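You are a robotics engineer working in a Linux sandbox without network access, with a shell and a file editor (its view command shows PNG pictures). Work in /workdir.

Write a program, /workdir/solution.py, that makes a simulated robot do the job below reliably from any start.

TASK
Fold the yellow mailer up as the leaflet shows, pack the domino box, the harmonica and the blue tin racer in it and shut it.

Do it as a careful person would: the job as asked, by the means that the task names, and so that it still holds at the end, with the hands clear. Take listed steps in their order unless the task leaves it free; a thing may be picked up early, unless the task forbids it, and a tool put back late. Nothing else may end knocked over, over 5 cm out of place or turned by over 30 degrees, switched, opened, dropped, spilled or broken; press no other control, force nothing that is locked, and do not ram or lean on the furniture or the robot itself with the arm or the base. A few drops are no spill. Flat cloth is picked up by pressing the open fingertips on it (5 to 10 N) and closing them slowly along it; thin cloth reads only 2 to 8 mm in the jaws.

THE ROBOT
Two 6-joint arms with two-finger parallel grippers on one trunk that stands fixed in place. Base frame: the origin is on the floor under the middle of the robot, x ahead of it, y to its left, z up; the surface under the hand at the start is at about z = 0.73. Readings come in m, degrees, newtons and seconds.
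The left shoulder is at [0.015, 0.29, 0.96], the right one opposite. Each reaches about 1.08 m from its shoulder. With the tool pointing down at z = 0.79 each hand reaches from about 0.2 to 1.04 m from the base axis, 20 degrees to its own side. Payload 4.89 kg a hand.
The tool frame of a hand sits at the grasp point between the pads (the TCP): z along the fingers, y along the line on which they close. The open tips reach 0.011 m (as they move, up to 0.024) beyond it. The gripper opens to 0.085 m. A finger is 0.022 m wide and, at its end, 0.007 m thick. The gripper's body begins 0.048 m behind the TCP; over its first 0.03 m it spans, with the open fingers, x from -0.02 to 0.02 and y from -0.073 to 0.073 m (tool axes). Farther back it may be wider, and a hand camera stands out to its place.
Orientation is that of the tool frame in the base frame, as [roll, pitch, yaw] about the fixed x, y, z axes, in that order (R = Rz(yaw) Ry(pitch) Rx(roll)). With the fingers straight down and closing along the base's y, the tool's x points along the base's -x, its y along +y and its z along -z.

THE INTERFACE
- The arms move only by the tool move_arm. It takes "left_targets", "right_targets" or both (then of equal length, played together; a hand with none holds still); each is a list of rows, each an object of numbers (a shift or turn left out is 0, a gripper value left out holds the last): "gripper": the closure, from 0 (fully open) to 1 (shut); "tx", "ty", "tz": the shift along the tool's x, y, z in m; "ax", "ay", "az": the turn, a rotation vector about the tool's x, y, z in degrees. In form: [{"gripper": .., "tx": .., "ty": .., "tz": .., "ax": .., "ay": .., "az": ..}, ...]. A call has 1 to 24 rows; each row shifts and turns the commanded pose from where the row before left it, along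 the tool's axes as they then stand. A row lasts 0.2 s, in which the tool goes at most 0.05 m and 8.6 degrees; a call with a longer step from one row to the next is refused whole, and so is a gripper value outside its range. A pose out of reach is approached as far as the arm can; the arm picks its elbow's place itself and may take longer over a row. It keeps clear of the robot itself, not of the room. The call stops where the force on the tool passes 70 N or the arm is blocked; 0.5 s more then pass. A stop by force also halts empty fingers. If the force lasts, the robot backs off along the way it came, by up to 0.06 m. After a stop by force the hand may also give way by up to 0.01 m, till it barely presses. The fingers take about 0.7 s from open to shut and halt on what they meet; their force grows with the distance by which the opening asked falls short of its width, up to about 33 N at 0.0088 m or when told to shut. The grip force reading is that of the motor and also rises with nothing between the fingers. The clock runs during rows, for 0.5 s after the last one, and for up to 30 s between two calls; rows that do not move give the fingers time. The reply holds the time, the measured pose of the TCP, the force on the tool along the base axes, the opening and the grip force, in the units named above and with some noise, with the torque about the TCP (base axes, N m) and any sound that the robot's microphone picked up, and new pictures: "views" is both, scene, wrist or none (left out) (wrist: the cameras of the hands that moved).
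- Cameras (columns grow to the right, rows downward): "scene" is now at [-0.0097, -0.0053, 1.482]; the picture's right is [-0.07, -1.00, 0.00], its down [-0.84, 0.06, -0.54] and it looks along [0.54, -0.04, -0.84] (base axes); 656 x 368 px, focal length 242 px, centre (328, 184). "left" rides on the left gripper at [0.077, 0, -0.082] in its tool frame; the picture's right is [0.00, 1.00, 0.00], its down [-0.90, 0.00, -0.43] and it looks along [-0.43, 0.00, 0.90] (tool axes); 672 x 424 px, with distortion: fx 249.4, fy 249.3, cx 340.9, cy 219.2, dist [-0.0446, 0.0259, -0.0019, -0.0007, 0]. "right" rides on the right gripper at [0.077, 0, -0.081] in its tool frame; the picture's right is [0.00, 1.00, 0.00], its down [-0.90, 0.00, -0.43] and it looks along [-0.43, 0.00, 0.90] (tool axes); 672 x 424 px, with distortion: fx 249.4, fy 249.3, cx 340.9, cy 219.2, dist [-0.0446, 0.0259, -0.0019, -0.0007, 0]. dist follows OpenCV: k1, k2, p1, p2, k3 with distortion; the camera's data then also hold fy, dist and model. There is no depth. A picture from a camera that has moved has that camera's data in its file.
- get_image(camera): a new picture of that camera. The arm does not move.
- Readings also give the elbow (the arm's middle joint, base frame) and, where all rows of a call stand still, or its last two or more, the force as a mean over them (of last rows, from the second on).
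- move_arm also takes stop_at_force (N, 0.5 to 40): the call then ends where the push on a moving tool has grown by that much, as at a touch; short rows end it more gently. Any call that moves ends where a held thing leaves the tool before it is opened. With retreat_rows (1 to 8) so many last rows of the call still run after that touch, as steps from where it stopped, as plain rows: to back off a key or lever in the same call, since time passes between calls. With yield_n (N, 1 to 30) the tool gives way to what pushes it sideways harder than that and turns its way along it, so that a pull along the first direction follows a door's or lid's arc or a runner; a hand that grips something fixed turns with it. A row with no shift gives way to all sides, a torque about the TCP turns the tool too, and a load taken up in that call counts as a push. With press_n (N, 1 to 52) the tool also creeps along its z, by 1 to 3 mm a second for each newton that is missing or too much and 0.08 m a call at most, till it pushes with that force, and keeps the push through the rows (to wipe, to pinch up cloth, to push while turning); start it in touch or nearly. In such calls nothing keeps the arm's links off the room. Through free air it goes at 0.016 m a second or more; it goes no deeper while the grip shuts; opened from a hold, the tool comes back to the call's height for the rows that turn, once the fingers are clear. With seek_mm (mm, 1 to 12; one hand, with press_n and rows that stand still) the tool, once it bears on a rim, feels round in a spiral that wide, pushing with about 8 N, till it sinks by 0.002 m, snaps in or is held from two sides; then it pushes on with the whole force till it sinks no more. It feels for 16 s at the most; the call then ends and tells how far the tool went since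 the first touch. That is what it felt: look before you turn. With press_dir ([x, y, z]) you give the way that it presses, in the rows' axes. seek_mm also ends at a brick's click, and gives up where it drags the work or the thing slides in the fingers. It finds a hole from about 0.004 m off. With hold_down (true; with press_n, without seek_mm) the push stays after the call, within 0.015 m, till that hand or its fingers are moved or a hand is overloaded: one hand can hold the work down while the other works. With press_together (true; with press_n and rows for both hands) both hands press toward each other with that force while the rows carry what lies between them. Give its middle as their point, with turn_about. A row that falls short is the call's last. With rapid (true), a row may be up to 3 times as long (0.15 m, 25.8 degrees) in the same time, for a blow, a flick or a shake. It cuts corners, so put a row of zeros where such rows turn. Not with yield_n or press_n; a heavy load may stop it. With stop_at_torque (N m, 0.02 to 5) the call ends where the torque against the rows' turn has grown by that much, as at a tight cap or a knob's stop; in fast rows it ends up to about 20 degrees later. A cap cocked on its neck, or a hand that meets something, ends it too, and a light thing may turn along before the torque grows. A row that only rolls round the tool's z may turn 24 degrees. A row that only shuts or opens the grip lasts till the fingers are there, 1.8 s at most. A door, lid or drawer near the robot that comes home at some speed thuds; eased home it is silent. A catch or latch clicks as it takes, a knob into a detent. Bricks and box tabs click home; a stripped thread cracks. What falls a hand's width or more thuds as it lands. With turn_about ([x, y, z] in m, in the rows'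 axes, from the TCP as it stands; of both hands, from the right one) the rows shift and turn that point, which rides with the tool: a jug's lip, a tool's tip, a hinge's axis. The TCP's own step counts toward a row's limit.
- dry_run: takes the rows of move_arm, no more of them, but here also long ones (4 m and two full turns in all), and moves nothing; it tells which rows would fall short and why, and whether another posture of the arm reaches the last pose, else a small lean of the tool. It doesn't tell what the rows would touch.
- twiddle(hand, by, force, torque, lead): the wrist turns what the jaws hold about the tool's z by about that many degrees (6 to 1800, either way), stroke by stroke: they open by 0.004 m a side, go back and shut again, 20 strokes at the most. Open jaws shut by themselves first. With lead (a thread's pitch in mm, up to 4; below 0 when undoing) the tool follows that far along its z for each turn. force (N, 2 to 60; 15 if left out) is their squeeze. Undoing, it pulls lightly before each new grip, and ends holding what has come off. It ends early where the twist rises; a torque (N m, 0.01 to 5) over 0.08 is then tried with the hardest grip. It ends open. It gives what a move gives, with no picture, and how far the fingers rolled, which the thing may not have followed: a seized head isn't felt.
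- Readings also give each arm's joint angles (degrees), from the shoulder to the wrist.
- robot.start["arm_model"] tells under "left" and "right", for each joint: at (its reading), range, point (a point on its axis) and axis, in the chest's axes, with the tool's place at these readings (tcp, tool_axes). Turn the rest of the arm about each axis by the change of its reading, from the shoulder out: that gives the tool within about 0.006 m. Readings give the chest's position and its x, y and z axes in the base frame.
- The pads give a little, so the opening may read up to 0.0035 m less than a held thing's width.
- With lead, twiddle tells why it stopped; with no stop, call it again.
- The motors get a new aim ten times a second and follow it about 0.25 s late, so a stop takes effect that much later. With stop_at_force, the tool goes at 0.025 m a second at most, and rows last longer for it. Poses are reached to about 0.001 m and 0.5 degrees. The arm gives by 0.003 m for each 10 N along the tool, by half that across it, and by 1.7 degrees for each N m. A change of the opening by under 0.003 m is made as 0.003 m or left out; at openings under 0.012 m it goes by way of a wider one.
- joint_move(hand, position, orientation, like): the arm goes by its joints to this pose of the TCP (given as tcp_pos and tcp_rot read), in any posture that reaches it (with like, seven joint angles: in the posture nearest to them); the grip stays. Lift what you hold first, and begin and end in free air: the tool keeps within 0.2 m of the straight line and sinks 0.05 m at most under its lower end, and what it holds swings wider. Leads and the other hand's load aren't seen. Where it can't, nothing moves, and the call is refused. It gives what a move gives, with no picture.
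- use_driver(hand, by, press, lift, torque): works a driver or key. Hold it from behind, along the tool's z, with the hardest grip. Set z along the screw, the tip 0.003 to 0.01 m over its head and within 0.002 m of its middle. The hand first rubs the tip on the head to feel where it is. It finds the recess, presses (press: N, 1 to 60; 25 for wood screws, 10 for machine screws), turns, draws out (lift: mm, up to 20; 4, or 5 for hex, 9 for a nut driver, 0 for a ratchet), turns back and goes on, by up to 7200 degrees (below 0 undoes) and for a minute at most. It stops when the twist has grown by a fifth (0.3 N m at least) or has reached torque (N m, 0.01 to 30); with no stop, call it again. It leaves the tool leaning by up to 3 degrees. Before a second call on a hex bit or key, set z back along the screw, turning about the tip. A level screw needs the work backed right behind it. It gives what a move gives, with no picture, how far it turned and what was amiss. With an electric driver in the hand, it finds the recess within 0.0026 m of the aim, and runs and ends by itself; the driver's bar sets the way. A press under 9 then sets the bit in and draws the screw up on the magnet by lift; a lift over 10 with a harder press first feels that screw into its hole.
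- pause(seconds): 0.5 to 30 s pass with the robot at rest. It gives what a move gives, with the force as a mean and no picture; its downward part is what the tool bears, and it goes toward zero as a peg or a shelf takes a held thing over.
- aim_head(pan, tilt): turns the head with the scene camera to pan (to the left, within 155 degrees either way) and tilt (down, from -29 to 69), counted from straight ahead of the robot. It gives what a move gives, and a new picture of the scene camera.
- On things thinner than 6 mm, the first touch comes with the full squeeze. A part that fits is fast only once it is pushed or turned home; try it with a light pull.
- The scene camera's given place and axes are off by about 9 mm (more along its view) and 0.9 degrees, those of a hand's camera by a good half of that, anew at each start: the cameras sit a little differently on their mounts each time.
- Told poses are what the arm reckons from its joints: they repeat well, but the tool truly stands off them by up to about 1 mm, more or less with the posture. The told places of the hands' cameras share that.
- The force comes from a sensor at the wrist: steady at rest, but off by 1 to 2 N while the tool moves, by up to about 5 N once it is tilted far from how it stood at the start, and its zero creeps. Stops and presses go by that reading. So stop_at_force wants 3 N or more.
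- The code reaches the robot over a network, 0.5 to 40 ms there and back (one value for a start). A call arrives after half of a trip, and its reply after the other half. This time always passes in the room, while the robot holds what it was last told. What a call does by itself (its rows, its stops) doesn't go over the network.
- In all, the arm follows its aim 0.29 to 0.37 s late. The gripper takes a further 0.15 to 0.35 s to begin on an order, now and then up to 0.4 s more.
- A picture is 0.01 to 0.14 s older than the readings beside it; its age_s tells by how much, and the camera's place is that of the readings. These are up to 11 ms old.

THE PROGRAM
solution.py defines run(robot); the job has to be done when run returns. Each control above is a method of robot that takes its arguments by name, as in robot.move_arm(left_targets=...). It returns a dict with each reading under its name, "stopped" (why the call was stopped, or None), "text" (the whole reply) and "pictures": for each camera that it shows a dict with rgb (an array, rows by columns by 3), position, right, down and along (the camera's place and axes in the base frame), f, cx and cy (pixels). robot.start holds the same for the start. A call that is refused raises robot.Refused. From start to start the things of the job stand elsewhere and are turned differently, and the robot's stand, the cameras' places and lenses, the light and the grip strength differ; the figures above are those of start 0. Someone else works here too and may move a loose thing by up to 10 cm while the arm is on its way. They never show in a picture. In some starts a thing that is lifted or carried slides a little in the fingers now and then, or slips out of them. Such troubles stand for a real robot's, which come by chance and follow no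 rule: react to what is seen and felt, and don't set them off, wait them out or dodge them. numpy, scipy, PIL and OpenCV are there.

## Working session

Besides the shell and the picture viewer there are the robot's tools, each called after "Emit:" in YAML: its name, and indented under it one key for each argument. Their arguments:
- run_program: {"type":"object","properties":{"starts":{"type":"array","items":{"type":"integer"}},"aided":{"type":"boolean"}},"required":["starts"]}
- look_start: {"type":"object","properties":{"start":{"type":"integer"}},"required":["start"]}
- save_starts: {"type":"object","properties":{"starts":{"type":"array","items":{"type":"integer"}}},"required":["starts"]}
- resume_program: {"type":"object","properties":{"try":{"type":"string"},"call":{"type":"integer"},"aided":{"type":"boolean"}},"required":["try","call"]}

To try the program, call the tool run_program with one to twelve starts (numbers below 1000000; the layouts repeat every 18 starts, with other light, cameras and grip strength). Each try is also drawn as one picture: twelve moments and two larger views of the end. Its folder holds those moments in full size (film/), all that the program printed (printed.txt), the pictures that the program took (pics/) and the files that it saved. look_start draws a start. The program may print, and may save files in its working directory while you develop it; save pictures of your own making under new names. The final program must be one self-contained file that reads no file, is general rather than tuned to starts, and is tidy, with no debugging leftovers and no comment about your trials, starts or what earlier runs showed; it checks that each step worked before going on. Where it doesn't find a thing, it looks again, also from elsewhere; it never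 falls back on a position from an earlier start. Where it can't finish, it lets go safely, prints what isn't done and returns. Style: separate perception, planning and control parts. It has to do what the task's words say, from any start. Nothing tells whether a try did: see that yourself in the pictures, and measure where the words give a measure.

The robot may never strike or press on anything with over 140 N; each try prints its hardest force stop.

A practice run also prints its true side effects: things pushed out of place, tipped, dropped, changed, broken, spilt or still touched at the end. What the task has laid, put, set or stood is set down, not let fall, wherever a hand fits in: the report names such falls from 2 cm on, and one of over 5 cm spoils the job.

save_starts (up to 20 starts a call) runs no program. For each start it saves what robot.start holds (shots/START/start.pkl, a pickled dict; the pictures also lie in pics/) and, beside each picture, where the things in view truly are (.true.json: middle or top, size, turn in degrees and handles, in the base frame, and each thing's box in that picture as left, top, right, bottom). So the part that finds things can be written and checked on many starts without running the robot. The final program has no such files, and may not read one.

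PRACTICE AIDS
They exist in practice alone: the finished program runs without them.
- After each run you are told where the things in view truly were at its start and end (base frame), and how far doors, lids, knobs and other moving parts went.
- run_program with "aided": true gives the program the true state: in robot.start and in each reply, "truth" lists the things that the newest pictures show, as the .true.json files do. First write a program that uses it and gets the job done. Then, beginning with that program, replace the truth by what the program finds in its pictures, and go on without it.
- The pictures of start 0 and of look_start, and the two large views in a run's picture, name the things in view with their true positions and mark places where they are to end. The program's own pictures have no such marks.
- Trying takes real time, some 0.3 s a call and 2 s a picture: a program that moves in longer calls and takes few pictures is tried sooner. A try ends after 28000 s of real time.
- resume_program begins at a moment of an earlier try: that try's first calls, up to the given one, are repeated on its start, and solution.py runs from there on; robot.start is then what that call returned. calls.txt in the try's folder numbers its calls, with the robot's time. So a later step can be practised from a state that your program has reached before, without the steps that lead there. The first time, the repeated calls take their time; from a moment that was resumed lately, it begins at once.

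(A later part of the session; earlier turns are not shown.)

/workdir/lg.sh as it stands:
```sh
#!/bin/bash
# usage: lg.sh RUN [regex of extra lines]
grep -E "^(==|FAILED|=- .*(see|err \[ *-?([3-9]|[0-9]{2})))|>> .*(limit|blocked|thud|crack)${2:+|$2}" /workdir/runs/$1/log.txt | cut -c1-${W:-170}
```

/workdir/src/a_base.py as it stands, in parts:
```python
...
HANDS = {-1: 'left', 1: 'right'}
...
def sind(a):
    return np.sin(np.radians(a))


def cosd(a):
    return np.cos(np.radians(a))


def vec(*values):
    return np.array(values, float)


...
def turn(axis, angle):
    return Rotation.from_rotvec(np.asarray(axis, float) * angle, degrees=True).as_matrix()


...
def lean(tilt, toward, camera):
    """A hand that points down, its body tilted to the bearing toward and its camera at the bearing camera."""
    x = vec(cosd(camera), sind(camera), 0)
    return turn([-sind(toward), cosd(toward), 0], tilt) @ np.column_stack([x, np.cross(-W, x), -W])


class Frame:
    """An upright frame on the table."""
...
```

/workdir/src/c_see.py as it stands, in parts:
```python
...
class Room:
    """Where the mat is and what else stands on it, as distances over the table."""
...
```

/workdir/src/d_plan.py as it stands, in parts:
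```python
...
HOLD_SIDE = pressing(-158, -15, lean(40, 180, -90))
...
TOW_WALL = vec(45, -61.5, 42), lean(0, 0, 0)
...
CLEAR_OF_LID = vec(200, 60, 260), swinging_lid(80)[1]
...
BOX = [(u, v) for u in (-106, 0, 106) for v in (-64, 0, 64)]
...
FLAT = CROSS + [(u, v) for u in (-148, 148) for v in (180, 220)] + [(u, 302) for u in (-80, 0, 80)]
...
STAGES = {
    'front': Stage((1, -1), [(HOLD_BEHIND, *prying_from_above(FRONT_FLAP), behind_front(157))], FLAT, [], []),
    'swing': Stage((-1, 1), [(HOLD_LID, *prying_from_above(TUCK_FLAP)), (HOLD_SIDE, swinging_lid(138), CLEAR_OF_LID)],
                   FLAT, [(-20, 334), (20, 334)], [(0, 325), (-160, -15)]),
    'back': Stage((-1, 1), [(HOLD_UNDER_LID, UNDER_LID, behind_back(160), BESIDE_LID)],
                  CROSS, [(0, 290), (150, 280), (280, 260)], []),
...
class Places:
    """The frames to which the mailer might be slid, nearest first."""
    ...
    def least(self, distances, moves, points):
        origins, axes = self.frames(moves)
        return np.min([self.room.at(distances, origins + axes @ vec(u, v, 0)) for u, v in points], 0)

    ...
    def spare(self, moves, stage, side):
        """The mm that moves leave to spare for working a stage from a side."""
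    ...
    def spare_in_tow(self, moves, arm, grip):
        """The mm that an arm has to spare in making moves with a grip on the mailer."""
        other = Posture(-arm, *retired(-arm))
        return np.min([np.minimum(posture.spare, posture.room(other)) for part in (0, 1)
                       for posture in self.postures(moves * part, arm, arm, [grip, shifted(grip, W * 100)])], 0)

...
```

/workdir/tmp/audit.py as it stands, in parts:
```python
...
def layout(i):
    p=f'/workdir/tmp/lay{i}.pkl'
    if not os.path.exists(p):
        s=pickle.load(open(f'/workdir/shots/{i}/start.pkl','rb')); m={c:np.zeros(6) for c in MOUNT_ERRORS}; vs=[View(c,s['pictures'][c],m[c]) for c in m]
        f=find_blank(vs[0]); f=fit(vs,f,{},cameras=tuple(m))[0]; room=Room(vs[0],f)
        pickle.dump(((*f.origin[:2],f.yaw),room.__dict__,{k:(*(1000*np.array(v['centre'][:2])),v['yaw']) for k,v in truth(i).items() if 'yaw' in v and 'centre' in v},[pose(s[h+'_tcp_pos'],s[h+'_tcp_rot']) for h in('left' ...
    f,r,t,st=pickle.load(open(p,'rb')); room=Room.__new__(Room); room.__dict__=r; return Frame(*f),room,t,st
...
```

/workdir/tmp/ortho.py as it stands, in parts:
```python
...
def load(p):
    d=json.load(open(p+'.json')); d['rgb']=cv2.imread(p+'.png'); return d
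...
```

```bash
cd /workdir; cat tmp/audit.py; W=150 ./lg.sh 055_start34; W=150 ./lg.sh 055_start31 | grep -v "^=-" ; W=150 ./lg.sh 055_start28 | grep -v "^=-" | head -12
```

```text
from arms import *
import pickle,json,os,time
RAD[:]=[68,66,42,42,42,42,46,16,28]
def truth(i):
    d={}
    for f in glob.glob(f'/workdir/shots/{i}/pics/*.true.json'):
        t=json.load(open(f)); t=t['things'] if isinstance(t,dict) else t
        d.update({x['name']:x for x in t})
    return d
def layout(i):
    p=f'/workdir/tmp/lay{i}.pkl'
    if not os.path.exists(p):
        s=pickle.load(open(f'/workdir/shots/{i}/start.pkl','rb')); m={c:np.zeros(6) for c in MOUNT_ERRORS}; vs=[View(c,s['pictures'][c],m[c]) for c in m]
        f=find_blank(vs[0]); f=fit(vs,f,{},cameras=tuple(m))[0]; room=Room(vs[0],f)
        pickle.dump(((*f.origin[:2],f.yaw),room.__dict__,{k:(*(1000*np.array(v['centre'][:2])),v['yaw']) for k,v in truth(i).items() if 'yaw' in v and 'centre' in v},[pose(s[h+'_tcp_pos'],s[h+'_tcp_rot']) for h in('left','right')]),open(p,'wb'))
    f,r,t,st=pickle.load(open(p,'rb')); room=Room.__new__(Room); room.__dict__=r; return Frame(*f),room,t,st
class Rec(Fake):
    clicks=property(lambda s:len(s.rec))
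    def play(s,name,steps,**o):
        f=sys._getframe(2)
        while f.f_code.co_name in('go','fly','grip','follow','bear','insist','pinch','arrive','feel','travel'): f=f.f_back
        for p,R,_ in steps: s.aims[name]=p,R; s.rec.append((f'{f.f_code.co_name}:{f.f_lineno-f.f_code.co_firstlineno}',*s.aims['left'],*s.aims['right']))
Hand.opening=lambda s: 30 if sys._getframe(1).f_code.co_name in('pick','let_go') else 3
def force(h):
    l=sys._getframe(1).f_locals
    if 'flap' in l: return l['flap'].out*l['force']
    if 'wanted' in l: return l['wanted']
    return vec(0,0,60 if 'force' in l else 0)
Hand.force=force
Hand.pose=lambda s: (sys._getframe(1).f_locals['p'],s.aim()[1]) if sys._getframe(1).f_code.co_name=='hold' else s.aim()
S=float(os.environ.get('S',8))
AFTER=[{},{'front':90},{'back':71},{'back':88,'lid':-43}]
def simulate(frame,room,things,start=None,verbose=True):
    j=Job.__new__(Job); j.rig=Rec(frame); j.room=room; j.angles={}; j.margin=j.attempt=0; j.sightings={}
    j.inspect=lambda *a,**k:j.park(); j.glance=lambda c:0; out=[]; bad=[]
    def on_table(thing,guess,height,radius):
        hand,pose=j.hand_for(thing,guess); j.rig.pair(hand.arm)[1].fly(*ASIDE); travel(hand,*backed(pose,height),60); return guess
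    j.find_on_table=on_table
    for th in THINGS: j.sightings[th.name]=Frame(*things[{'racer':'blue tin racer'}.get(th.name,th.name)],738)
    def survey():
        for arm in HANDS:
            h=j.rig.pair(arm)[0]
            if start: j.rig.aims[h.name]=start[arm>0]
        for h in j.hands(): retire(h)
        j.park()
        for arm in HANDS: j.rig.pair(arm)[0].fly(vec(150,110,190),lean(0,0,35))
    for k,(text,act,_) in enumerate(j.steps()):
        j.rig.rec=[]; f0=j.rig.frame
        try: (act if k else survey)()
        except Failed as e: out.append(f'{k}:{e}'); bad.append((k,'none')); break
        if 8<=k<=11: travel(j.rig.pair(1)[0],*OVER_BOX,60)
        else: j.park()
        if k<4: j.angles.update(AFTER[k])
        f=j.rig.frame
        if f is not f0: out.append(f'{k}>({f.origin[0]:.0f},{f.origin[1]:.0f},{f.yaw:.0f})')
        tags,lp,lR,rp,rR=[np.array(x) for x in zip(*j.rig.rec)]; L=body(-1,lp,lR); Rr=body(1,rp,rR); g=gaps(L[0],Rr[0]); i=np.unravel_index(g.argmin(),g.shape)
        if g[i]<5: bad.append((k,'gap %.0f'%g[i],tags[i[0]],NAMES[i[1]],NAMES[i[2]]))
        X=[np.minimum(B[0][:,7,1,0]-30,np.minimum(B[0][:,4,1,0],B[0][:,8,1,0]+30)) for B in(L,Rr)]
        def fold(B):
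            a,b=B[:,2,0],B[:,2,1]; return off_line(B[:,4,1]+(B[:,5,0]-B[:,4,1])*20/15-a,(b-a)/392,392)
        for nm,v,lim in (('fold',[fold(L[0]),fold(Rr[0])],133),('minspan',[L[1],Rr[1]],160),('maxspan',[-L[1],-Rr[1]],-815),('away',[L[2],Rr[2]],145),('bend',[L[3],Rr[3]],.15),('roll',[-L[4],-Rr[4]],-.997),('x',X,160)):
            v=np.stack(v); a,i=np.unravel_index(v.argmin(),v.shape)
            if v[a,i]<lim: bad.append((k,'%s %.2f'%(nm,v[a,i]),tags[i],'lr'[a]))
    return out,bad
if __name__=='__main__':
    N=int(os.environ.get('N',0)); rng=np.random.default_rng(1)
    for i in [int(a) for a in sys.argv[1:]] or range(18):
        f,room,t,st=layout(i)
        for k in range(N+1):
            g=f.moved(*rng.normal(size=3)*(S,S,S/4)) if k else f
            out,bad=simulate(g,room,t,st)
            if bad or not k: print(i,f'({g.origin[0]:.0f},{g.origin[1]:.0f},{g.yaw:.0f})',*out)
            for b in bad: print('      !',*b)
== step 0 finding the blank #0
=- #15 see domin scene r200 [368.1  26.5   8. ] -14 s0.84 err [ 1.8 -2.6]
=- #15 see racer scene r200 [404.2 104.9   8. ] -26 s0.72 err [15.2 -5.5]
=- #15 see harmo scene r200 [418.9 182.4   8. ] -16 s0.62 err [ 6.2 -8.4]
== step 1 the front wall #15
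== #43 front_is_up at 690,215,-130 moved 0.6 err [0.6 0.1] -0.1 bare 0 cpu 0.2 front=92/91
== step 2 lifting the lid #43
FAILED #43 lifting the lid there is no place within reach to work on the mailer
== #48 lid_is_lifted at 690,216,-130 moved 0.1 err [0.6 0.1] -0.2 bare 0 cpu 0.3 back=-0/0 lid=1/-0 flap=-0/-0
FAILED #48 lifting the lid there is no place within reach to work on the mailer
== #53 lid_is_lifted at 690,215,-130 moved 0.0 err [0.5 0.1] -0.2 bare 0 cpu 0.3 back=-0/0 lid=1/-0 flap=-0/-0
FAILED #53 lifting the lid there is no place within reach to work on the mailer
== #58 lid_is_lifted at 690,216,-130 moved 0.1 err [0.6 0.1] -0.2 bare 0 cpu 0.2 back=-0/0 lid=1/-0 flap=-0/-0
FAILED #58 lifting the lid there is no place within reach to work on the mailer
== #63 lid_is_lifted at 690,215,-130 moved 0.1 err [0.5 0.1] -0.2 bare 0 cpu 0.3 back=-0/0 lid=1/-0 flap=-0/-0
FAILED #63 lifting the lid there is no place within reach to work on the mailer
== #68 lid_is_lifted at 690,215,-130 moved 0.0 err [0.5 0.1] -0.2 bare 0 cpu 0.3 back=-0/0 lid=1/-0 flap=-0/-0
FAILED #68 lifting the lid there is no place within reach to work on the mailer
== #73 lid_is_lifted at 690,216,-130 moved 0.1 err [0.6 0.1] -0.2 bare 0 cpu 0.3 back=-0/0 lid=1/-0 flap=-0/-0
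== step 0 finding the blank #0
== step 1 the front wall #15
== #43 front_is_up at 406,192,-68 moved 0.6 err [ 1.7 -1.6] 0.2 bare 0 cpu 0.2 front=92/90
== step 2 lifting the lid #43
== #55 settle at 418,197,-89 moved 1.7 err [ 1.8 -0.2] 0.5 bare 0 cpu 0.1 
FAILED #87 lifting the lid there is no card between the fingers
== #96 lid_is_lifted at 419,197,-89 moved 1.7 err [ 1.8 -0.4] 0.5 bare 0 cpu 0.3 back=-0/-0 lid=1/0 flap=5/6
== #129 lid_is_lifted at 420,198,-89 moved 2.1 err [ 1.9 -0.2] -0.2 bare 0 cpu 0.3 back=72/71 lid=-1/1 flap=4/5
== step 3 the back wall #129
== #150 back_is_up at 421,198,-89 moved 0.9 err [ 2.1 -0.7] 0.5 bare 0 cpu 0.4 back=87/87 lid=-42/-41 flap=5/5
== step 4 the right ears #150
== #170 ears_are_in at 420,198,-89 moved 1.1 err [ 2.4 -0.4] 0.5 bare 0 cpu 0.3 ear+-=90/90 front=87/85 back=82/82 ear++=90/91
== step 5 the left ears #170
== #191 ears_are_in at 421,198,-89 moved 0.3 err [ 2.4 -0.7] 0.5 bare 0 cpu 0.3 ear--=90/88 front=85/83 back=80/80 ear-+=90/90
== step 6 the left side wall #191
== #246 wall_is_locked at 422,201,-88 moved 1.9 err [ 2.5 -0.7] 0.5 bare 0 cpu 0.3 front=90/88 back=87/88 out-=89/90 top-=92/91 inn-=90/89
== step 7 the right side wall #246
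== #298 wall_is_locked at 421,202,-89 moved 2.6 err [ 2.5 -0.4] -0.1 bare 0 cpu 0.3 front=91/89 back=88/89 out+=88/90 top+=97/91 inn+=90/88
== step 8 packing the harmonica #298
== step 9 packing the racer #322
== step 10 packing the domino box #345
== step 11 checking the contents #368
== step 12 the right wing #377
== #382 wing at 421,201,-89 moved 0.3 err [ 2.3 -0.2] -0.2 bare 0 cpu 0.2 lid=-44/-44
   >> move_arm stopped in row 1 (left hand): the force on the tool passed its limit at 70 N (the readings are from after the stop)
FAILED #391 the right wing the right hand was stopped: stopped in row 1 (left hand): the force on the tool passed its limit at 70 N (the readings are 
== #401 wing_is_in at 419,199,-89 moved 3.4 err [ 2.4 -0.5] 0.5 bare 0 cpu 0.2 lid=-38/-40 win+=12/11
== #404 wing at 419,199,-89 moved 0.1 err [ 2.3 -0.5] 0.5 bare 0 cpu 0.2 lid=-38/-40
== #425 wing_is_in at 420,198,-88 moved 2.7 err [ 2.9 -0.3] 0.5 bare 0 cpu 0.3 lid=-36/-40 win+=87/87
== step 13 the left wing #425
== #428 wing at 420,198,-88 moved 0.1 err [ 2.8 -0.3] 0.5 bare 0 cpu 0.2 lid=-36/-40
== #448 wing_is_in at 420,203,-89 moved 4.6 err [ 2.8 -0.4] 0.5 bare 0 cpu 0.2 lid=-36/-40 win-=89/88
== step 14 the tuck flap #448
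== #467 tuck_is_in at 422,206,-89 moved 4.6 err [ 2.7 -0.4] 0.4 bare 0 cpu 0.2 lid=-39/-43 flap=56/57
== step 15 shutting the lid #467
== #493 is_shut at 422,207,-90 moved 1.5 err [ 2.5 -0.3] 0.5 bare 0 cpu 0.2 lid=90/90 flap=90/90 win+=90/89 win-=90/89
== step 0 finding the blank #0
== step 1 the front wall #15
== #29 settle at 420,196,-96 moved 24.2 err [-0.2 -0. ] -0.5 bare 0 cpu 0.1 
== #44 settle at 425,194,-94 moved 22.0 err [ 0.  -0.1] 0.2 bare 0 cpu 0.1 
== #59 settle at 467,208,-94 moved 10.2 err [ 0.  -0.1] -0.7 bare 0 cpu 0.1 
   >> move_arm stopped in row 5 (left hand): the force on the tool passed its limit at 70 N (the readings are from after the stop)
FAILED #69 the front wall the left hand was stopped: stopped in row 5 (left hand): the force on the tool passed its limit at 70 N (the readings are fr
== #78 front_is_up at 467,208,-94 moved 1.6 err [0.1 0.2] -0.7 bare 1 cpu 0.2 front=-0/0
== #106 front_is_up at 466,208,-94 moved 1.7 err [ 0.2 -0.2] -0.8 bare 0 cpu 0.3 front=93/91
== step 2 lifting the lid #106
== #140 lid_is_lifted at 468,207,-94 moved 0.9 err [0.4 0.1] -0.1 bare 0 cpu 0.3 back=73/72 lid=0/1 flap=6/6
== step 3 the back wall #140
```

```bash
cd /workdir; sed -n '/step 1 the front/,/FAILED #69/p' runs/055_start28/log.txt | cut -c1-170; echo; sed -n '/step 2 lifting/,/FAILED #87/p' runs/055_start31/log.txt | tail -22| cut -c1-170; echo;  grep -B9 "FAILED #391" runs/055_start31/log.txt | cut -c1-170
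```

```text
== step 1 the front wall #15
#16 retire     34 l [-290.2   20.3  250.1] e [-0.2 -0.2  0.1] 0.3 F [0. 0. 0.] w0.0/32   
#17 tow        37 r [ 0.4  0.6 -3.3] e [ 0.4  0.6 -0.3] 0.2 F [-0. -1.  0.] w85.2/0   
#18 bear       39 r [ -1.2   0.6 -10.6] e [-1.2  0.6  7.4] 0.3 F [ 4.  1. 15.] w85.7/1 tab 241.6,0.9  
#19 bear       40 r [ -1.5   0.6 -10.8] e [-1.5  0.6 11.1] 0.3 F [ 4. -1. 22.] w85.7/2 tab 241.6,0.9  
#20 bear       41 r [ -1.6   0.6 -10.9] e [-1.6  0.6 12.3] 0.3 F [ 5. -1. 26.] w86.0/2 tab 241.6,0.9  
#21 tow        43 r [ -2.5  35.  -14.8] e [-2.5 -1.   8.4] 0.4 F [ 1. -6. 15.] w88.1/3   
   >> move_arm stopped in row 3 (right hand): the held thing left the tool
#24 tow        46 r [-0.1 35.7 76.5] e [-0.1 -0.3 -0.3] 0.2 F [ 0.  1. -1.] w85.2/0   
#25 wait_at    48 r [184.7  40.2 185.2] e [-0.3  0.2  0.2] 0.3 F [ 0.  1. -0.] w0.0/30   
#26 wait_at    50 l [184.7  39.4 184.8] e [-0.3 -0.6 -0.2] 0.2 F [ 1.  0. -0.] w0.0/32   
== #29 settle at 420,196,-96 moved 24.2 err [-0.2 -0. ] -0.5 bare 0 cpu 0.1 
#30 wait_at    52 r [184.6  39.5 185.1] e [-0.4 -0.5  0.1] 0.4 F [-0.  0.  0.] w0.0/30   
#31 wait_at    54 l [185.7  40.7 185.2] e [0.7 0.7 0.2] 0.3 F [-1. -0. -0.] w0.0/33   
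#32 retire     56 l [-287.9   22.2  249.9] e [-0.2 -0.2 -0.1] 0.3 F [ 0. -0. -0.] w0.0/33   
#33 tow        58 r [ 0.2 -0.5 -3.1] e [ 0.2 -0.5 -0.1] 0.1 F [ 0. -1.  0.] w85.2/0   
#34 bear       60 r [  0.3   0.4 -10.5] e [0.3 0.4 7.5] 0.2 F [ 4. -3. 17.] w85.7/1 tab 241.6,1.3  
#35 bear       61 r [ -0.1   0.5 -10.7] e [-0.1  0.5 10.2] 0.2 F [ 4. -4. 24.] w86.0/2 tab 241.6,1.1  
#36 tow        64 r [ -1.1  11.1 -13. ] e [-1.1 -0.9  7.9] 0.5 F [ 0. -8. 18.] w88.1/6   
   >> move_arm stopped in row 3 (right hand): the held thing left the tool
#39 tow        66 r [ 0.4 12.3 78.9] e [ 0.4  0.3 -0.2] 0.1 F [0. 0. 0.] w85.2/0   
#40 wait_at    69 r [185.1  40.  184.9] e [ 0.1 -0.  -0.1] 0.3 F [-0.  1. -0.] w0.0/22   
#41 wait_at    71 l [185.   40.1 184.8] e [-0.   0.1 -0.2] 0.2 F [1. 0. 0.] w0.0/32   
== #44 settle at 425,194,-94 moved 22.0 err [ 0.  -0.1] 0.2 bare 0 cpu 0.1 
#45 wait_at    73 r [185.2  40.7 185.3] e [0.2 0.7 0.3] 0.5 F [ 1. -0.  0.] w0.0/22   
#46 wait_at    74 l [184.7  40.5 184.6] e [-0.3  0.5 -0.4] 0.1 F [-0. -0. -0.] w0.0/32   
#47 retire     76 l [-288.3   23.7  250. ] e [ 0.2 -0.4  0. ] 0.2 F [-0.  1.  0.] w0.0/32   
#48 tow        79 r [-0.4 -1.2 -2.9] e [-0.4 -1.2  0.1] 0.2 F [-0. -0.  0.] w85.2/0   
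#49 bear       81 r [ -0.8  -0.  -10.4] e [-0.8 -0.   7.6] 0.1 F [ 2. -3. 16.] w85.7/1 tab 241.6,1.1  
#50 bear       82 r [ -0.8  -0.  -10.6] e [-0.8 -0.  10.7] 0.1 F [ 4. -5. 23.] w85.7/2 tab 241.6,1.1  
#51 tow        84 r [-24.7  47.4 -15.5] e [-0.7 -0.6  5.8] 0.1 F [ 2. -6. 13.] w88.1/2   
   >> move_arm stopped in row 3 (right hand): the held thing left the tool
#54 tow        87 r [-24.2  47.5  78.6] e [-0.2 -0.5 -0.1] 0.0 F [ 0. -0.  0.] w85.2/0   
#55 wait_at    90 r [185.   40.  184.8] e [ 0.  -0.  -0.2] 0.2 F [ 0.  0. -0.] w0.0/32   
#56 wait_at    91 l [184.8  40.1 185.1] e [-0.2  0.1  0.1] 0.3 F [ 1. -1.  0.] w0.0/32   
== #59 settle at 467,208,-94 moved 10.2 err [ 0.  -0.1] -0.7 bare 0 cpu 0.1 
#60 hold       96 r [  3.6 102.8 100.7] e [0.2 0.6 0.9] 0.3 F [ 0. -1.  1.] w0.0/33   
#61 feel       101 r [30.3 45.  15.5] e [ 0.3  0.  -0.2] 0.2 F [-0.  1.  0.] w0.0/32   
#62 hold       103 r [30.2 44.9  7.2] e [ 0.2  4.1 13. ] 0.3 F [-6.  3. 28.] w0.0/32   
#63 hold       104 r [30.2 44.9  7.1] e [ 2.1  6.8 18. ] 0.8 F [-0.  7. 37.] w0.0/32   
#64 hold       105 r [30.3 44.9  7.1] e [ 2.3  8.3 20.5] 0.9 F [-1.  8. 42.] w0.0/32   
#65 hold       106 r [30.3 44.9  7.1] e [ 2.6  9.4 21.2] 1.0 F [-0. 10. 42.] w0.0/32   
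=- #67 hold_down at 467,207,-94 moved 1.5 err [-1.5  0. ] -0.7 bare 0 cpu 0.1 
#68 pry        109 l [  28.8 -144.1    4.2] e [-1.2 -0.6  1.2] 0.2 F [-0.  0.  0.] w0.0/32   
   >> move_arm stopped in row 5 (left hand): the force on the tool passed its limit at 70 N (the readings are from after the stop)
#69 pry        110 l [  30.6 -141.6    0. ] e [0. 0. 0.] 0.0 F [-0. -0.  0.] w0.0/32  stopped in row 5 (left hand): the force on the tool passed its limit a 
FAILED #69 the front wall the left hand was stopped: stopped in row 5 (left hand): the force on the tool passed its limit at 70 N (the readings are from after the stop); 

#67 pry        125 r [ -0.  298.8   3.8] e [-0.   1.6  2.3] 0.2 F [0. 2. 2.] w0.0/28   
#68 pry        126 r [ -0.1 294.9   3.6] e [-0.1  1.7  2.1] 0.2 F [1. 2. 4.] w0.0/28   
#69 pry        128 r [ -0.1 290.2  16.6] e [-0.1  0.5 -0.2] 0.1 F [ 0.  0. -1.] w0.0/28   
#70 pry        129 r [ -0.3 321.9   6.2] e [-0.3  0.9  0.7] 0.1 F [ 0. -0. -0.] w0.0/28   
#71 pry        131 r [  1.1 314.9   4.5] e [1.1 7.2 2.9] 1.0 F [-1. 15.  0.] w0.0/28   
#72 pry        132 r [ -0.1 305.8   3.6] e [-0.1  1.5  2.1] 0.2 F [1. 2. 3.] w0.0/28   
#73 pry        133 r [  0.4 302.    3.6] e [0.4 1.7 2.1] 0.2 F [0. 2. 2.] w0.0/28   
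#74 pry        134 r [ -0.  298.4   3.8] e [-0.   2.1  2.3] 0.2 F [1. 2. 3.] w0.0/28   
#75 pry        135 r [  0.5 294.2   3.5] e [0.5 1.8 2. ] 0.2 F [0. 2. 4.] w0.0/29   
#76 pry        136 r [ -0.4 289.8   3.6] e [-0.4  1.5  2.1] 0.2 F [1. 2. 3.] w0.0/28   
#77 pry        138 r [ -0.  285.8  14.7] e [-0.   0.4 -0.1] 0.1 F [ 0.  0. -0.] w0.0/28   
#78 pry        139 r [ -0.3 321.7   5.8] e [-0.3  0.7  0.3] 0.1 F [ 1. -0.  0.] w0.0/28   
#79 pry        141 r [  0.6 315.4   4.6] e [0.6 8.4 3. ] 1.2 F [-0. 18. -0.] w0.0/25   flap=2
#80 pry        142 r [  0.8 315.5   5.6] e [ 0.8 11.5  4. ] 1.9 F [-3. 27.  1.] w0.0/25   
#81 pry        144 r [  0.9 309.3  27. ] e [0.9 9.8 5.6] 1.6 F [-2. 21.  5.] w0.0/25   flap=26
#82 pry        146 r [  0.  263.1  48.5] e [0.  1.2 0.2] 0.1 F [0. 0. 0.] w0.0/28   flap=7
#83 pry        147 r [ -0.3 265.6  60.3] e [-0.3  0.5 -0.2] 0.1 F [-0. -0. -1.] w0.0/28   
#84 scoop      151 r [ -0.8 280.8  10.4] e [-0.8  0.8  0.4] 0.1 F [0. 1. 0.] w60.0/0   
#85 scoop      153 r [  0.3 233.1  24.1] e [ 0.3  0.8 -0.7] 0.1 F [-0.  0. -0.] w60.0/0   
#86 scoop      154 r [  0.5 246.1  32.2] e [ 0.5  0.1 -0.8] 0.1 F [-0. -1. -0.] w0.0/28   
#87 pinch      155 r [  0.5 246.1  32.2] e [ 0.5  0.1 -0.8] 0.1 F [-0. -1. -0.] w0.0/28   
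FAILED #87 lifting the lid there is no card between the fingers

#383 hold       700 l [-174.   -24.   151.7] e [0.2 1.  0.1] 0.3 F [-0.  2. -0.] w0.0/26   
#384 feel       706 l [-105.9  -25.4   70.9] e [ 0.6 -0.4 -0.1] 0.3 F [-1. -1.  0.] w0.0/26   
#385 hold       707 l [-106.5  -24.5   61.5] e [-1.3  0.5  6.2] 1.0 F [-4. -2. 20.] w0.0/25   
#386 hold       708 l [-107.1  -24.4   60.8] e [-2.   1.3  8. ] 1.1 F [-7. -1. 26.] w0.0/25   
=- #388 hold_down at 421,200,-89 moved 1.5 err [1.5 0.2] -0.5 bare 0 cpu 0.1 
#389 fold_wing  711 r [167.8 101.8 163.2] e [0.4 0.  0.8] 0.2 F [-0.  1. -2.] w85.3/0   
#390 fold_wing  712 r [116.5  98.5 121.6] e [-0.2 -0.6 -0.2] 0.2 F [1. 0. 0.] w85.3/0   
   >> move_arm stopped in row 1 (left hand): the force on the tool passed its limit at 70 N (the readings are from after the stop)
#391 pinch      714 r [116.2  98.9 121.9] e [0. 0. 0.] 0.0 F [ 1.  0. -0.] w3.2/30  stopped in row 1 (left hand): the force on the tool passed its limit a win+=28
FAILED #391 the right wing the right hand was stopped: stopped in row 1 (left hand): the force on the tool passed its limit at 70 N (the readings are from after the stop)
```

```bash
cd /workdir/tmp; cat > t19.py <<'E'
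from audit import *
import arms
G=sys.modules[Places.__module__].__dict__ if Places.__module__ in sys.modules else globals()
f,room,t,st=layout(16)
s=pickle.load(open('/workdir/runs/055_start34/state043.pkl','rb'))
room2=Room.__new__(Room); room2.__dict__={k:np.float32(v) for k,v in s['room'].items()}; f2=Frame(*s['frame'])
def sw(angle,tilt=28,top=108):
    flap=np.clip(angle-10,90,top)
    return (vec(0,61.5+184.5*cosd(angle)+31.5*cosd(flap),1+184.5*sind(angle)+31.5*sind(flap)),turn(U,flap-90)@lean(tilt,0,0))
S0=STAGES['swing']
for nm,F,R in (('16',f,room),('34',f2,room2)):
    P=Places(F,R); moves=P.moves
    clear=min(P.least(R.space,moves[:1],FLAT)[0],6)-1
    moves=moves[P.least(R.support,moves,BOX)>4]
    for part in(.25,.5,.75): moves=moves[P.least(R.space,moves*part,FLAT)>clear]
    moves=moves[np.max([P.spare_in_tow(moves,a,TOW_WALL) for a in HANDS],0)>0]
    print(nm,len(moves))
    for ang,top in((138,108),(134,108),(130,108),(130,100),(130,95),(126,100)):
        S=S0._replace(phases=[S0.phases[0],(HOLD_SIDE,sw(ang,28,top),CLEAR_OF_LID)])
        for side in(1,-1):
            sp=P.spare(moves,S,side); i=sp.argmax(); print('  ',ang,top,side,'max %.0f'%sp[i],moves[i],'n>4:',(sp>4).sum(),'here %.0f'%P.spare(P.moves[:1],S,side)[0])
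E
python3 t19.py
```

```text
16 6332
   138 108 1 max 5 [24. 24.  0.] n>4: 2 here -7
   138 108 -1 max -6 [60. 24. 50.] n>4: 0 here -88
   134 108 1 max 8 [12. 12.  0.] n>4: 3 here -2
   134 108 -1 max -6 [60. 24. 50.] n>4: 0 here -88
   130 108 1 max 10 [12. 12.  0.] n>4: 6 here 5
   130 108 -1 max -6 [60. 24. 50.] n>4: 0 here -88
   130 100 1 max 17 [  0. -12.   0.] n>4: 11 here 10
   130 100 -1 max -6 [60. 24. 50.] n>4: 0 here -88
   130 95 1 max 17 [  0. -12.   0.] n>4: 14 here 10
   130 95 -1 max -6 [60. 24. 50.] n>4: 0 here -88
   126 100 1 max 17 [  0. -12.   0.] n>4: 13 here 10
   126 100 -1 max -6 [60. 24. 50.] n>4: 0 here -88
34 6075
   138 108 1 max 3 [24. 24.  0.] n>4: 0 here -7
   138 108 -1 max -9 [60. 24. 50.] n>4: 0 here -91
   134 108 1 max 8 [12. 12.  0.] n>4: 2 here -1
   134 108 -1 max -9 [60. 24. 50.] n>4: 0 here -91
   130 108 1 max 8 [12. 12.  0.] n>4: 5 here 6
   130 108 -1 max -9 [60. 24. 50.] n>4: 0 here -91
   130 100 1 max 15 [  0. -12.   0.] n>4: 9 here 7
   130 100 -1 max -9 [60. 24. 50.] n>4: 0 here -91
   130 95 1 max 15 [  0. -12.   0.] n>4: 10 here 7
   130 95 -1 max -9 [60. 24. 50.] n>4: 0 here -91
   126 100 1 max 15 [  0. -12.   0.] n>4: 10 here 7
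   126 100 -1 max -9 [60. 24. 50.] n>4: 0 here -91
```

View /workdir/shots/16/pics/000_scene.png

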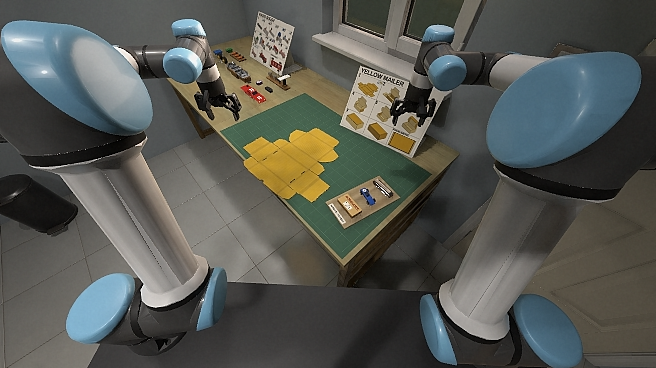

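```bash
cd /workdir; for r in 051_start27 051_start51 051_start52 055_start20 055_start22 055_start28 055_start31 055_start35; do echo $r; sed -n '/step 2 lifting/,/step 3 /p' runs/$r/log.txt | grep -E "^#[0-9]+ pry" | tail -8 | cut -c1-130; done
```

```text
051_start27
#85 pry        178 l [ -0.5 321.1   4.7] e [-0.5  0.1 -0.8] 0.1 F [ 0. -0. -0.] w0.0/0   
#86 pry        180 l [  0.9 315.2   3.2] e [0.9 6.4 1.6] 0.8 F [ 0. 16. -0.] w0.0/27   flap=2
#87 pry        181 l [  0.8 315.1   4.3] e [0.8 8.6 2.7] 1.3 F [ 1. 23. -0.] w0.0/26   
#88 pry        183 l [  0.9 309.1  26.3] e [0.9 7.2 3.8] 1.1 F [ 1. 18.  3.] w0.0/27   flap=25
#89 pry        186 l [  1.9 266.2  58.6] e [1.9 4.1 7.9] 0.5 F [ 3.  7. 17.] w0.3/3   flap=80
#90 pry        187 l [  2.2 268.3  70.5] e [ 0.3  0.  -0.1] 0.1 F [ 0.  0. -0.] w0.0/0   flap=38
051_start51
#59 pry        118 r [ -1.1 320.6   6.9] e [-1.1 -0.4  1.3] 0.6 F [1. 1. 0.] w0.0/17   
#60 pry        120 r [  0.4 315.6   3. ] e [0.4 6.8 1.5] 1.1 F [-1. 14.  1.] w0.0/11   
#61 pry        121 r [  0.4 315.3   4.8] e [0.4 9.4 3.2] 1.6 F [-3. 22.  0.] w0.0/11   
#62 pry        123 r [  0.5 309.6  26.7] e [0.5 8.2 4.4] 1.5 F [-1. 18.  4.] w0.0/11   flap=26
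#63 pry        125 r [  0.7 266.   58.8] e [0.7 3.9 8.6] 0.6 F [ 6.  5. 14.] w0.0/18   flap=81
#64 pry        126 r [ -0.4 268.1  70.3] e [-1.1  0.1 -0.5] 0.2 F [ 1. -0. -0.] w0.0/17   flap=38
051_start52
#56 pry        114 r [ -0.1 300.1  22.2] e [-0.1 -0.1  0.5] 0.4 F [ 1.  0. -1.] w0.0/22   
#57 pry        115 r [ -0.1 321.    5.7] e [-0.1  0.   0.2] 0.4 F [ 0. -0.  1.] w0.0/22   
#58 pry        117 r [  0.2 316.3   3.7] e [0.2 8.6 2.1] 1.6 F [-4. 19. -0.] w0.0/19   flap=2
#59 pry        118 r [  0.2 316.3   4. ] e [ 0.2 10.8  2.4] 1.8 F [-5. 22. -0.] w0.0/19   
#60 pry        119 r [  0.4 316.4   4.5] e [ 0.4 12.1  3. ] 2.0 F [-5. 25.  0.] w0.0/19   
#61 pry        121 r [  0.4 310.5  26.8] e [ 0.4 10.7  5.3] 1.9 F [-2. 21.  4.] w0.0/19   flap=26
#62 pry        124 r [  0.1 264.8  59.7] e [ 0.1  2.9 11.1] 0.9 F [ 5.  5. 16.] w0.0/22   flap=83
#63 pry        125 r [  0.1 266.4  71.8] e [ 0.1 -0.5  0. ] 0.3 F [-0. -1. -0.] w0.0/22   flap=40
055_start20
#63 pry        125 l [ -0.1 321.6   5.4] e [-0.1  0.6 -0.1] 0.2 F [-0.  0.  2.] w0.0/18   
#64 pry        127 l [  0.5 316.7   4.4] e [0.5 7.9 2.8] 1.3 F [-1. 21. -1.] w0.0/12   flap=3
#65 pry        128 l [  0.5 316.7   4.4] e [0.5 8.5 2.8] 1.3 F [-1. 21. -1.] w0.0/12   
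#66 pry        130 l [  0.5 310.2  27.8] e [0.5 6.9 4.6] 1.2 F [-2. 18.  3.] w0.0/12   flap=26
#67 pry        133 l [  0.4 265.5  59.6] e [0.4 3.2 7.2] 0.5 F [-2.  4. 12.] w0.0/18   flap=82
#68 pry        134 l [  0.7 268.2  72.1] e [0.4 0.7 0.5] 0.2 F [ 1. -0. -2.] w0.0/17   flap=40
055_start22
#63 pry        127 l [  0.  321.6   5.6] e [0.  0.6 0.1] 0.3 F [ 0. -2.  0.] w0.0/19   
#64 pry        129 l [  0.4 316.5   4. ] e [0.4 7.7 2.4] 1.4 F [-4. 21. -0.] w0.0/13   flap=2
#65 pry        130 l [  0.4 316.5   4.9] e [0.4 8.3 3.3] 1.6 F [-4. 25.  0.] w0.0/13   
#66 pry        132 l [  0.3 310.1  27.8] e [0.3 6.7 4.6] 1.3 F [-3. 19.  4.] w0.0/13   flap=26
#67 pry        134 l [  0.4 265.   60.1] e [0.4 2.7 7.6] 0.5 F [-2.  6. 13.] w0.0/19   flap=83
#68 pry        135 l [  1.  266.9  72.6] e [ 0.6 -0.1  0.6] 0.2 F [-0.  1. -0.] w0.0/18   flap=40
055_start28
#115 pry        196 l [ -0.9 321.1   6.1] e [-0.9  0.1  0.6] 0.1 F [2. 0. 0.] w0.0/32   
#116 pry        198 l [ -0.1 315.7   3.9] e [-0.1  6.9  2.3] 1.3 F [-3. 19.  0.] w0.0/30   flap=2
#117 pry        199 l [ -0.1 315.6   5.3] e [-0.1  8.   3.7] 1.6 F [-3. 22.  0.] w0.0/29   
#118 pry        201 l [ -0.1 309.3  27.2] e [-0.1  6.4  4.3] 1.4 F [-2. 19.  4.] w0.0/30   flap=26
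#119 pry        203 l [  0.1 265.2  59.4] e [0.1 2.9 7.5] 0.7 F [-0.  6. 15.] w0.0/32   flap=82
#120 pry        204 l [  0.  266.6  71.1] e [-0.1 -0.6 -0.3] 0.2 F [-0.  0. -0.] w0.0/32   flap=39
055_start31
#83 pry        147 r [ -0.3 265.6  60.3] e [-0.3  0.5 -0.2] 0.1 F [-0. -0. -1.] w0.0/28   
#103 pry        184 r [  1.1 321.5   5.9] e [1.1 0.5 0.4] 0.2 F [-0.  1. -0.] w0.0/28   
#104 pry        186 r [  0.3 314.8   4.2] e [0.3 6.  2.6] 0.9 F [-3. 14.  1.] w0.0/25   flap=9
#105 pry        187 r [  0.4 314.2   5.9] e [0.4 8.2 4.3] 1.4 F [-5. 19.  2.] w0.0/25   flap=11
#106 pry        187 r [  0.3 314.1   6.2] e [0.3 9.3 4.6] 1.5 F [-6. 23.  2.] w0.0/25   
#107 pry        189 r [  0.6 306.7  26.5] e [0.6 6.4 4.7] 1.1 F [-4. 16.  4.] w0.0/25   flap=32
#108 pry        192 r [  0.4 263.9  49.7] e [0.4 1.9 0.6] 0.3 F [-0.  3. -0.] w0.0/25   flap=84
#109 pry        193 r [  1.  266.   61.2] e [ 0.6  0.1 -0.5] 0.2 F [-0. -0. -0.] w0.0/28   flap=41
055_start35
#61 pry        120 r [ -0.  321.3   5.8] e [-0.   0.3  0.3] 0.1 F [3. 0. 0.] w0.0/22   
#62 pry        122 r [  0.  315.    3.4] e [0.  6.2 1.8] 1.1 F [-3. 15.  0.] w0.0/17   flap=2
#63 pry        123 r [  0.2 314.9   5.1] e [0.2 8.7 3.5] 1.5 F [-4. 20.  0.] w0.0/17   flap=4
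#64 pry        124 r [  0.2 314.8   5.2] e [0.2 9.6 3.6] 1.6 F [-5. 23. -0.] w0.0/17   
#65 pry        126 r [  0.1 308.7  27.1] e [0.1 8.  5.1] 1.4 F [-3. 19.  3.] w0.0/17   flap=26
#66 pry        128 r [  0.3 266.2  59.3] e [0.3 4.2 9.7] 0.7 F [ 1.  6. 14.] w0.0/22   flap=80
#67 pry        129 r [  0.5 268.8  71.6] e [0.2 0.6 0.3] 0.1 F [0. 1. 0.] w0.0/22   flap=38
```

```bash
cd /workdir; cat src/b_model.py | head -30; grep -n "MAT\b" src/b_model.py src/c_see.py | head
```

```text
# ---------------------------------------------------------------- the mailer

MAT, CARD = -0.3, 2.5
HINGE = vec(0, 61.5, 66)
LID = 119.7


def mirrored(half):
    return [*half, *[(-u, v) for u, v in half[::-1]]]


def cut_panels():
    """Each panel of the blank by name: its parent, the way from its crease to its edge, the crease's place, its outline."""
    panels = {
        'floor': (None, V, 0, mirrored([(103.2, -61.5), (103.2, 61.5)])),
        'front': ('floor', -V, 61.5, mirrored([(101, -61.5), (101, -126.3), (11, -126.3), (8, -119.3), (3, -116.7)])),
        'back': ('floor', V, 61.5, mirrored([(101, 61.5), (101, 126.3)])),
        'lid': ('back', V, 126.3, mirrored([(92, 126.3), (92, 246)])),
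        'flap': ('lid', V, 246, mirrored([(88, 246), (88, 282), (86.3, 290.4), (81.6, 297.6), (74.4, 302.3), (66, 304)]))}
    for side in (-1, 1):
        def add(name, parent, crease, outline):
            panels[name] = (parent, U * side, crease, [(u * side, v) for u, v in outline])

        for end, wall in ((-1, 'front'), (1, 'back')):
            outline = [(100, 64.5), (158.5, 64.5), (158.5, 107.3), (135, 121.2), (100, 124)]
            add(('ear', side, end), wall, 100, [(u, v * end) for u, v in outline])
        add(('outer', side), 'floor', 103.2, [(103.2, -63), (168.2, -63), (168.2, 63), (103.2, 63)])
        add(('top', side), ('outer', side), 168.2, [(168.2, -58.5), (175.3, -58.5), (175.3, 58.5), (168.2, 58.5)])
src/b_model.py:5:MAT, CARD = -0.3, 2.5
src/b_model.py:42:    placed = {None: (np.eye(3), W * (MAT + CARD / 2))}
```

```bash
cd /workdir; for r in 051_start27 051_start51 055_start20 055_start22 055_start31 055_start35; do echo $r; sed -n '/step 1 the/,/step 2 /p' runs/$r/log.txt | grep -E "^#[0-9]+ pry" | head -4 | tail -3| cut -c1-130;  sed -n '/step 6 the/,/step 7 /p' runs/$r/log.txt | grep -E "^#[0-9]+ pry" | head -3 | tail -2| cut -c1-130; done
```

```text
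051_start27
#41 pry        84 r [  29.8 -137.8    0.3] e [-0.2 -6.6  1.3] 1.0 F [  1. -20.   9.] w0.0/27   
#42 pry        85 r [  29.7 -137.7    0.3] e [-0.3 -7.5  1.3] 1.0 F [  0. -20.   9.] w0.0/27   
#43 pry        86 r [  29.6 -137.7    0.4] e [-0.4 -8.4  1.4] 1.1 F [  0. -23.   9.] w0.0/27   
#195 pry        420 l [250.3   0.   -0.1] e [3.4 0.  0.9] 0.7 F [10. -0.  2.] w0.0/27   
#196 pry        421 l [250.2   0.    0. ] e [5. 0. 1.] 0.9 F [14. -1.  2.] w0.0/27   
051_start51
#23 pry        50 r [  29.9 -137.9   -0.3] e [-0.1 -6.7  0.7] 0.9 F [  1. -16.   3.] w0.0/11   
#24 pry        50 r [  29.9 -137.9   -0.3] e [-0.1 -8.6  0.7] 1.2 F [  0. -22.   6.] w0.0/11   
#25 pry        52 r [  30.1 -133.7   22.6] e [ 0.1 -9.7 -0.4] 1.5 F [  1. -25.   3.] w0.0/11   front=20
#170 pry        365 l [249.2   0.6  -0.1] e [2.3 0.6 0.9] 0.6 F [7. 0. 0.] w0.0/11   
#171 pry        365 l [249.1   0.6   0.1] e [4.8 0.6 1.1] 0.9 F [13. -1. -0.] w0.0/11   
055_start20
#36 pry        70 l [  30.  -137.1    0. ] e [-0.  -5.8  1. ] 0.9 F [  1. -16.   8.] w0.0/12   
#37 pry        71 l [  29.9 -137.1    0. ] e [-0.1 -7.9  1. ] 1.3 F [  0. -22.   8.] w0.0/12   
#38 pry        73 l [  30.2 -133.    21.3] e [ 0.2 -9.2 -1.6] 1.8 F [ -1. -25.   2.] w0.0/12   front=19
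#172 pry        377 l [249.7  -0.2   0.2] e [ 2.9 -0.2  1.2] 0.5 F [8. 0. 1.] w0.0/12   
#173 pry        378 l [249.7  -0.1   0.3] e [ 5.1 -0.1  1.3] 1.1 F [17. -1.  0.] w0.0/12   
055_start22
#24 pry        51 r [  30.2 -136.8    0. ] e [ 0.2 -5.5  1. ] 0.8 F [  2. -16.   6.] w0.0/13   
#25 pry        52 r [  30.1 -136.7    0. ] e [ 0.1 -7.7  1. ] 1.1 F [  2. -22.   7.] w0.0/13   
#26 pry        54 r [  30.2 -133.    21.7] e [ 0.2 -9.3 -1.2] 1.4 F [  3. -22.   2.] w0.0/13   front=20
#161 pry        355 l [249.6   0.7   0. ] e [2.8 0.7 1. ] 0.6 F [ 7. -1.  4.] w0.0/12   
#162 pry        356 l [249.6   0.7   0.1] e [5.3 0.7 1.1] 0.9 F [13. -1.  3.] w0.0/14   
055_start31
#24 pry        50 r [  29.7 -138.4   -0.1] e [-0.3 -7.1  0.9] 1.3 F [  1. -21.   8.] w0.0/25   
#25 pry        50 r [  29.6 -138.3   -0.1] e [-0.4 -7.8  0.9] 1.3 F [  1. -21.   8.] w0.0/25   
#26 pry        51 r [  29.6 -138.3   -0.1] e [-0.4 -8.5  0.9] 1.4 F [  0. -23.   8.] w0.0/25   
#200 pry        406 l [247.8   0.4   0. ] e [1.  0.4 1. ] 0.1 F [3. 1. 5.] w0.0/28   
#201 pry        407 l [247.2   0.5  -0.2] e [4.2 0.5 0.8] 0.6 F [12. -1.  4.] w0.0/25   
055_start35
#24 pry        50 r [  30.1 -138.8   -0.1] e [ 0.1 -7.5  0.9] 0.8 F [ -0. -19.   6.] w0.0/17   
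#25 pry        51 r [  30.1 -138.7   -0.1] e [ 0.1 -8.8  0.9] 1.0 F [ -1. -22.   7.] w0.0/17   
#26 pry        53 r [  30.3 -134.3   23.1] e [ 0.3 -9.7 -0.2] 1.3 F [ -1. -25.   4.] w0.0/17   front=21
#158 pry        343 l [248.7   0.8  -0.3] e [1.9 0.8 0.7] 0.3 F [ 5. -2.  1.] w0.0/17   
#159 pry        344 l [248.8   0.8  -0.2] e [5.  0.8 0.8] 0.7 F [13. -2.  0.] w0.0/17   
```

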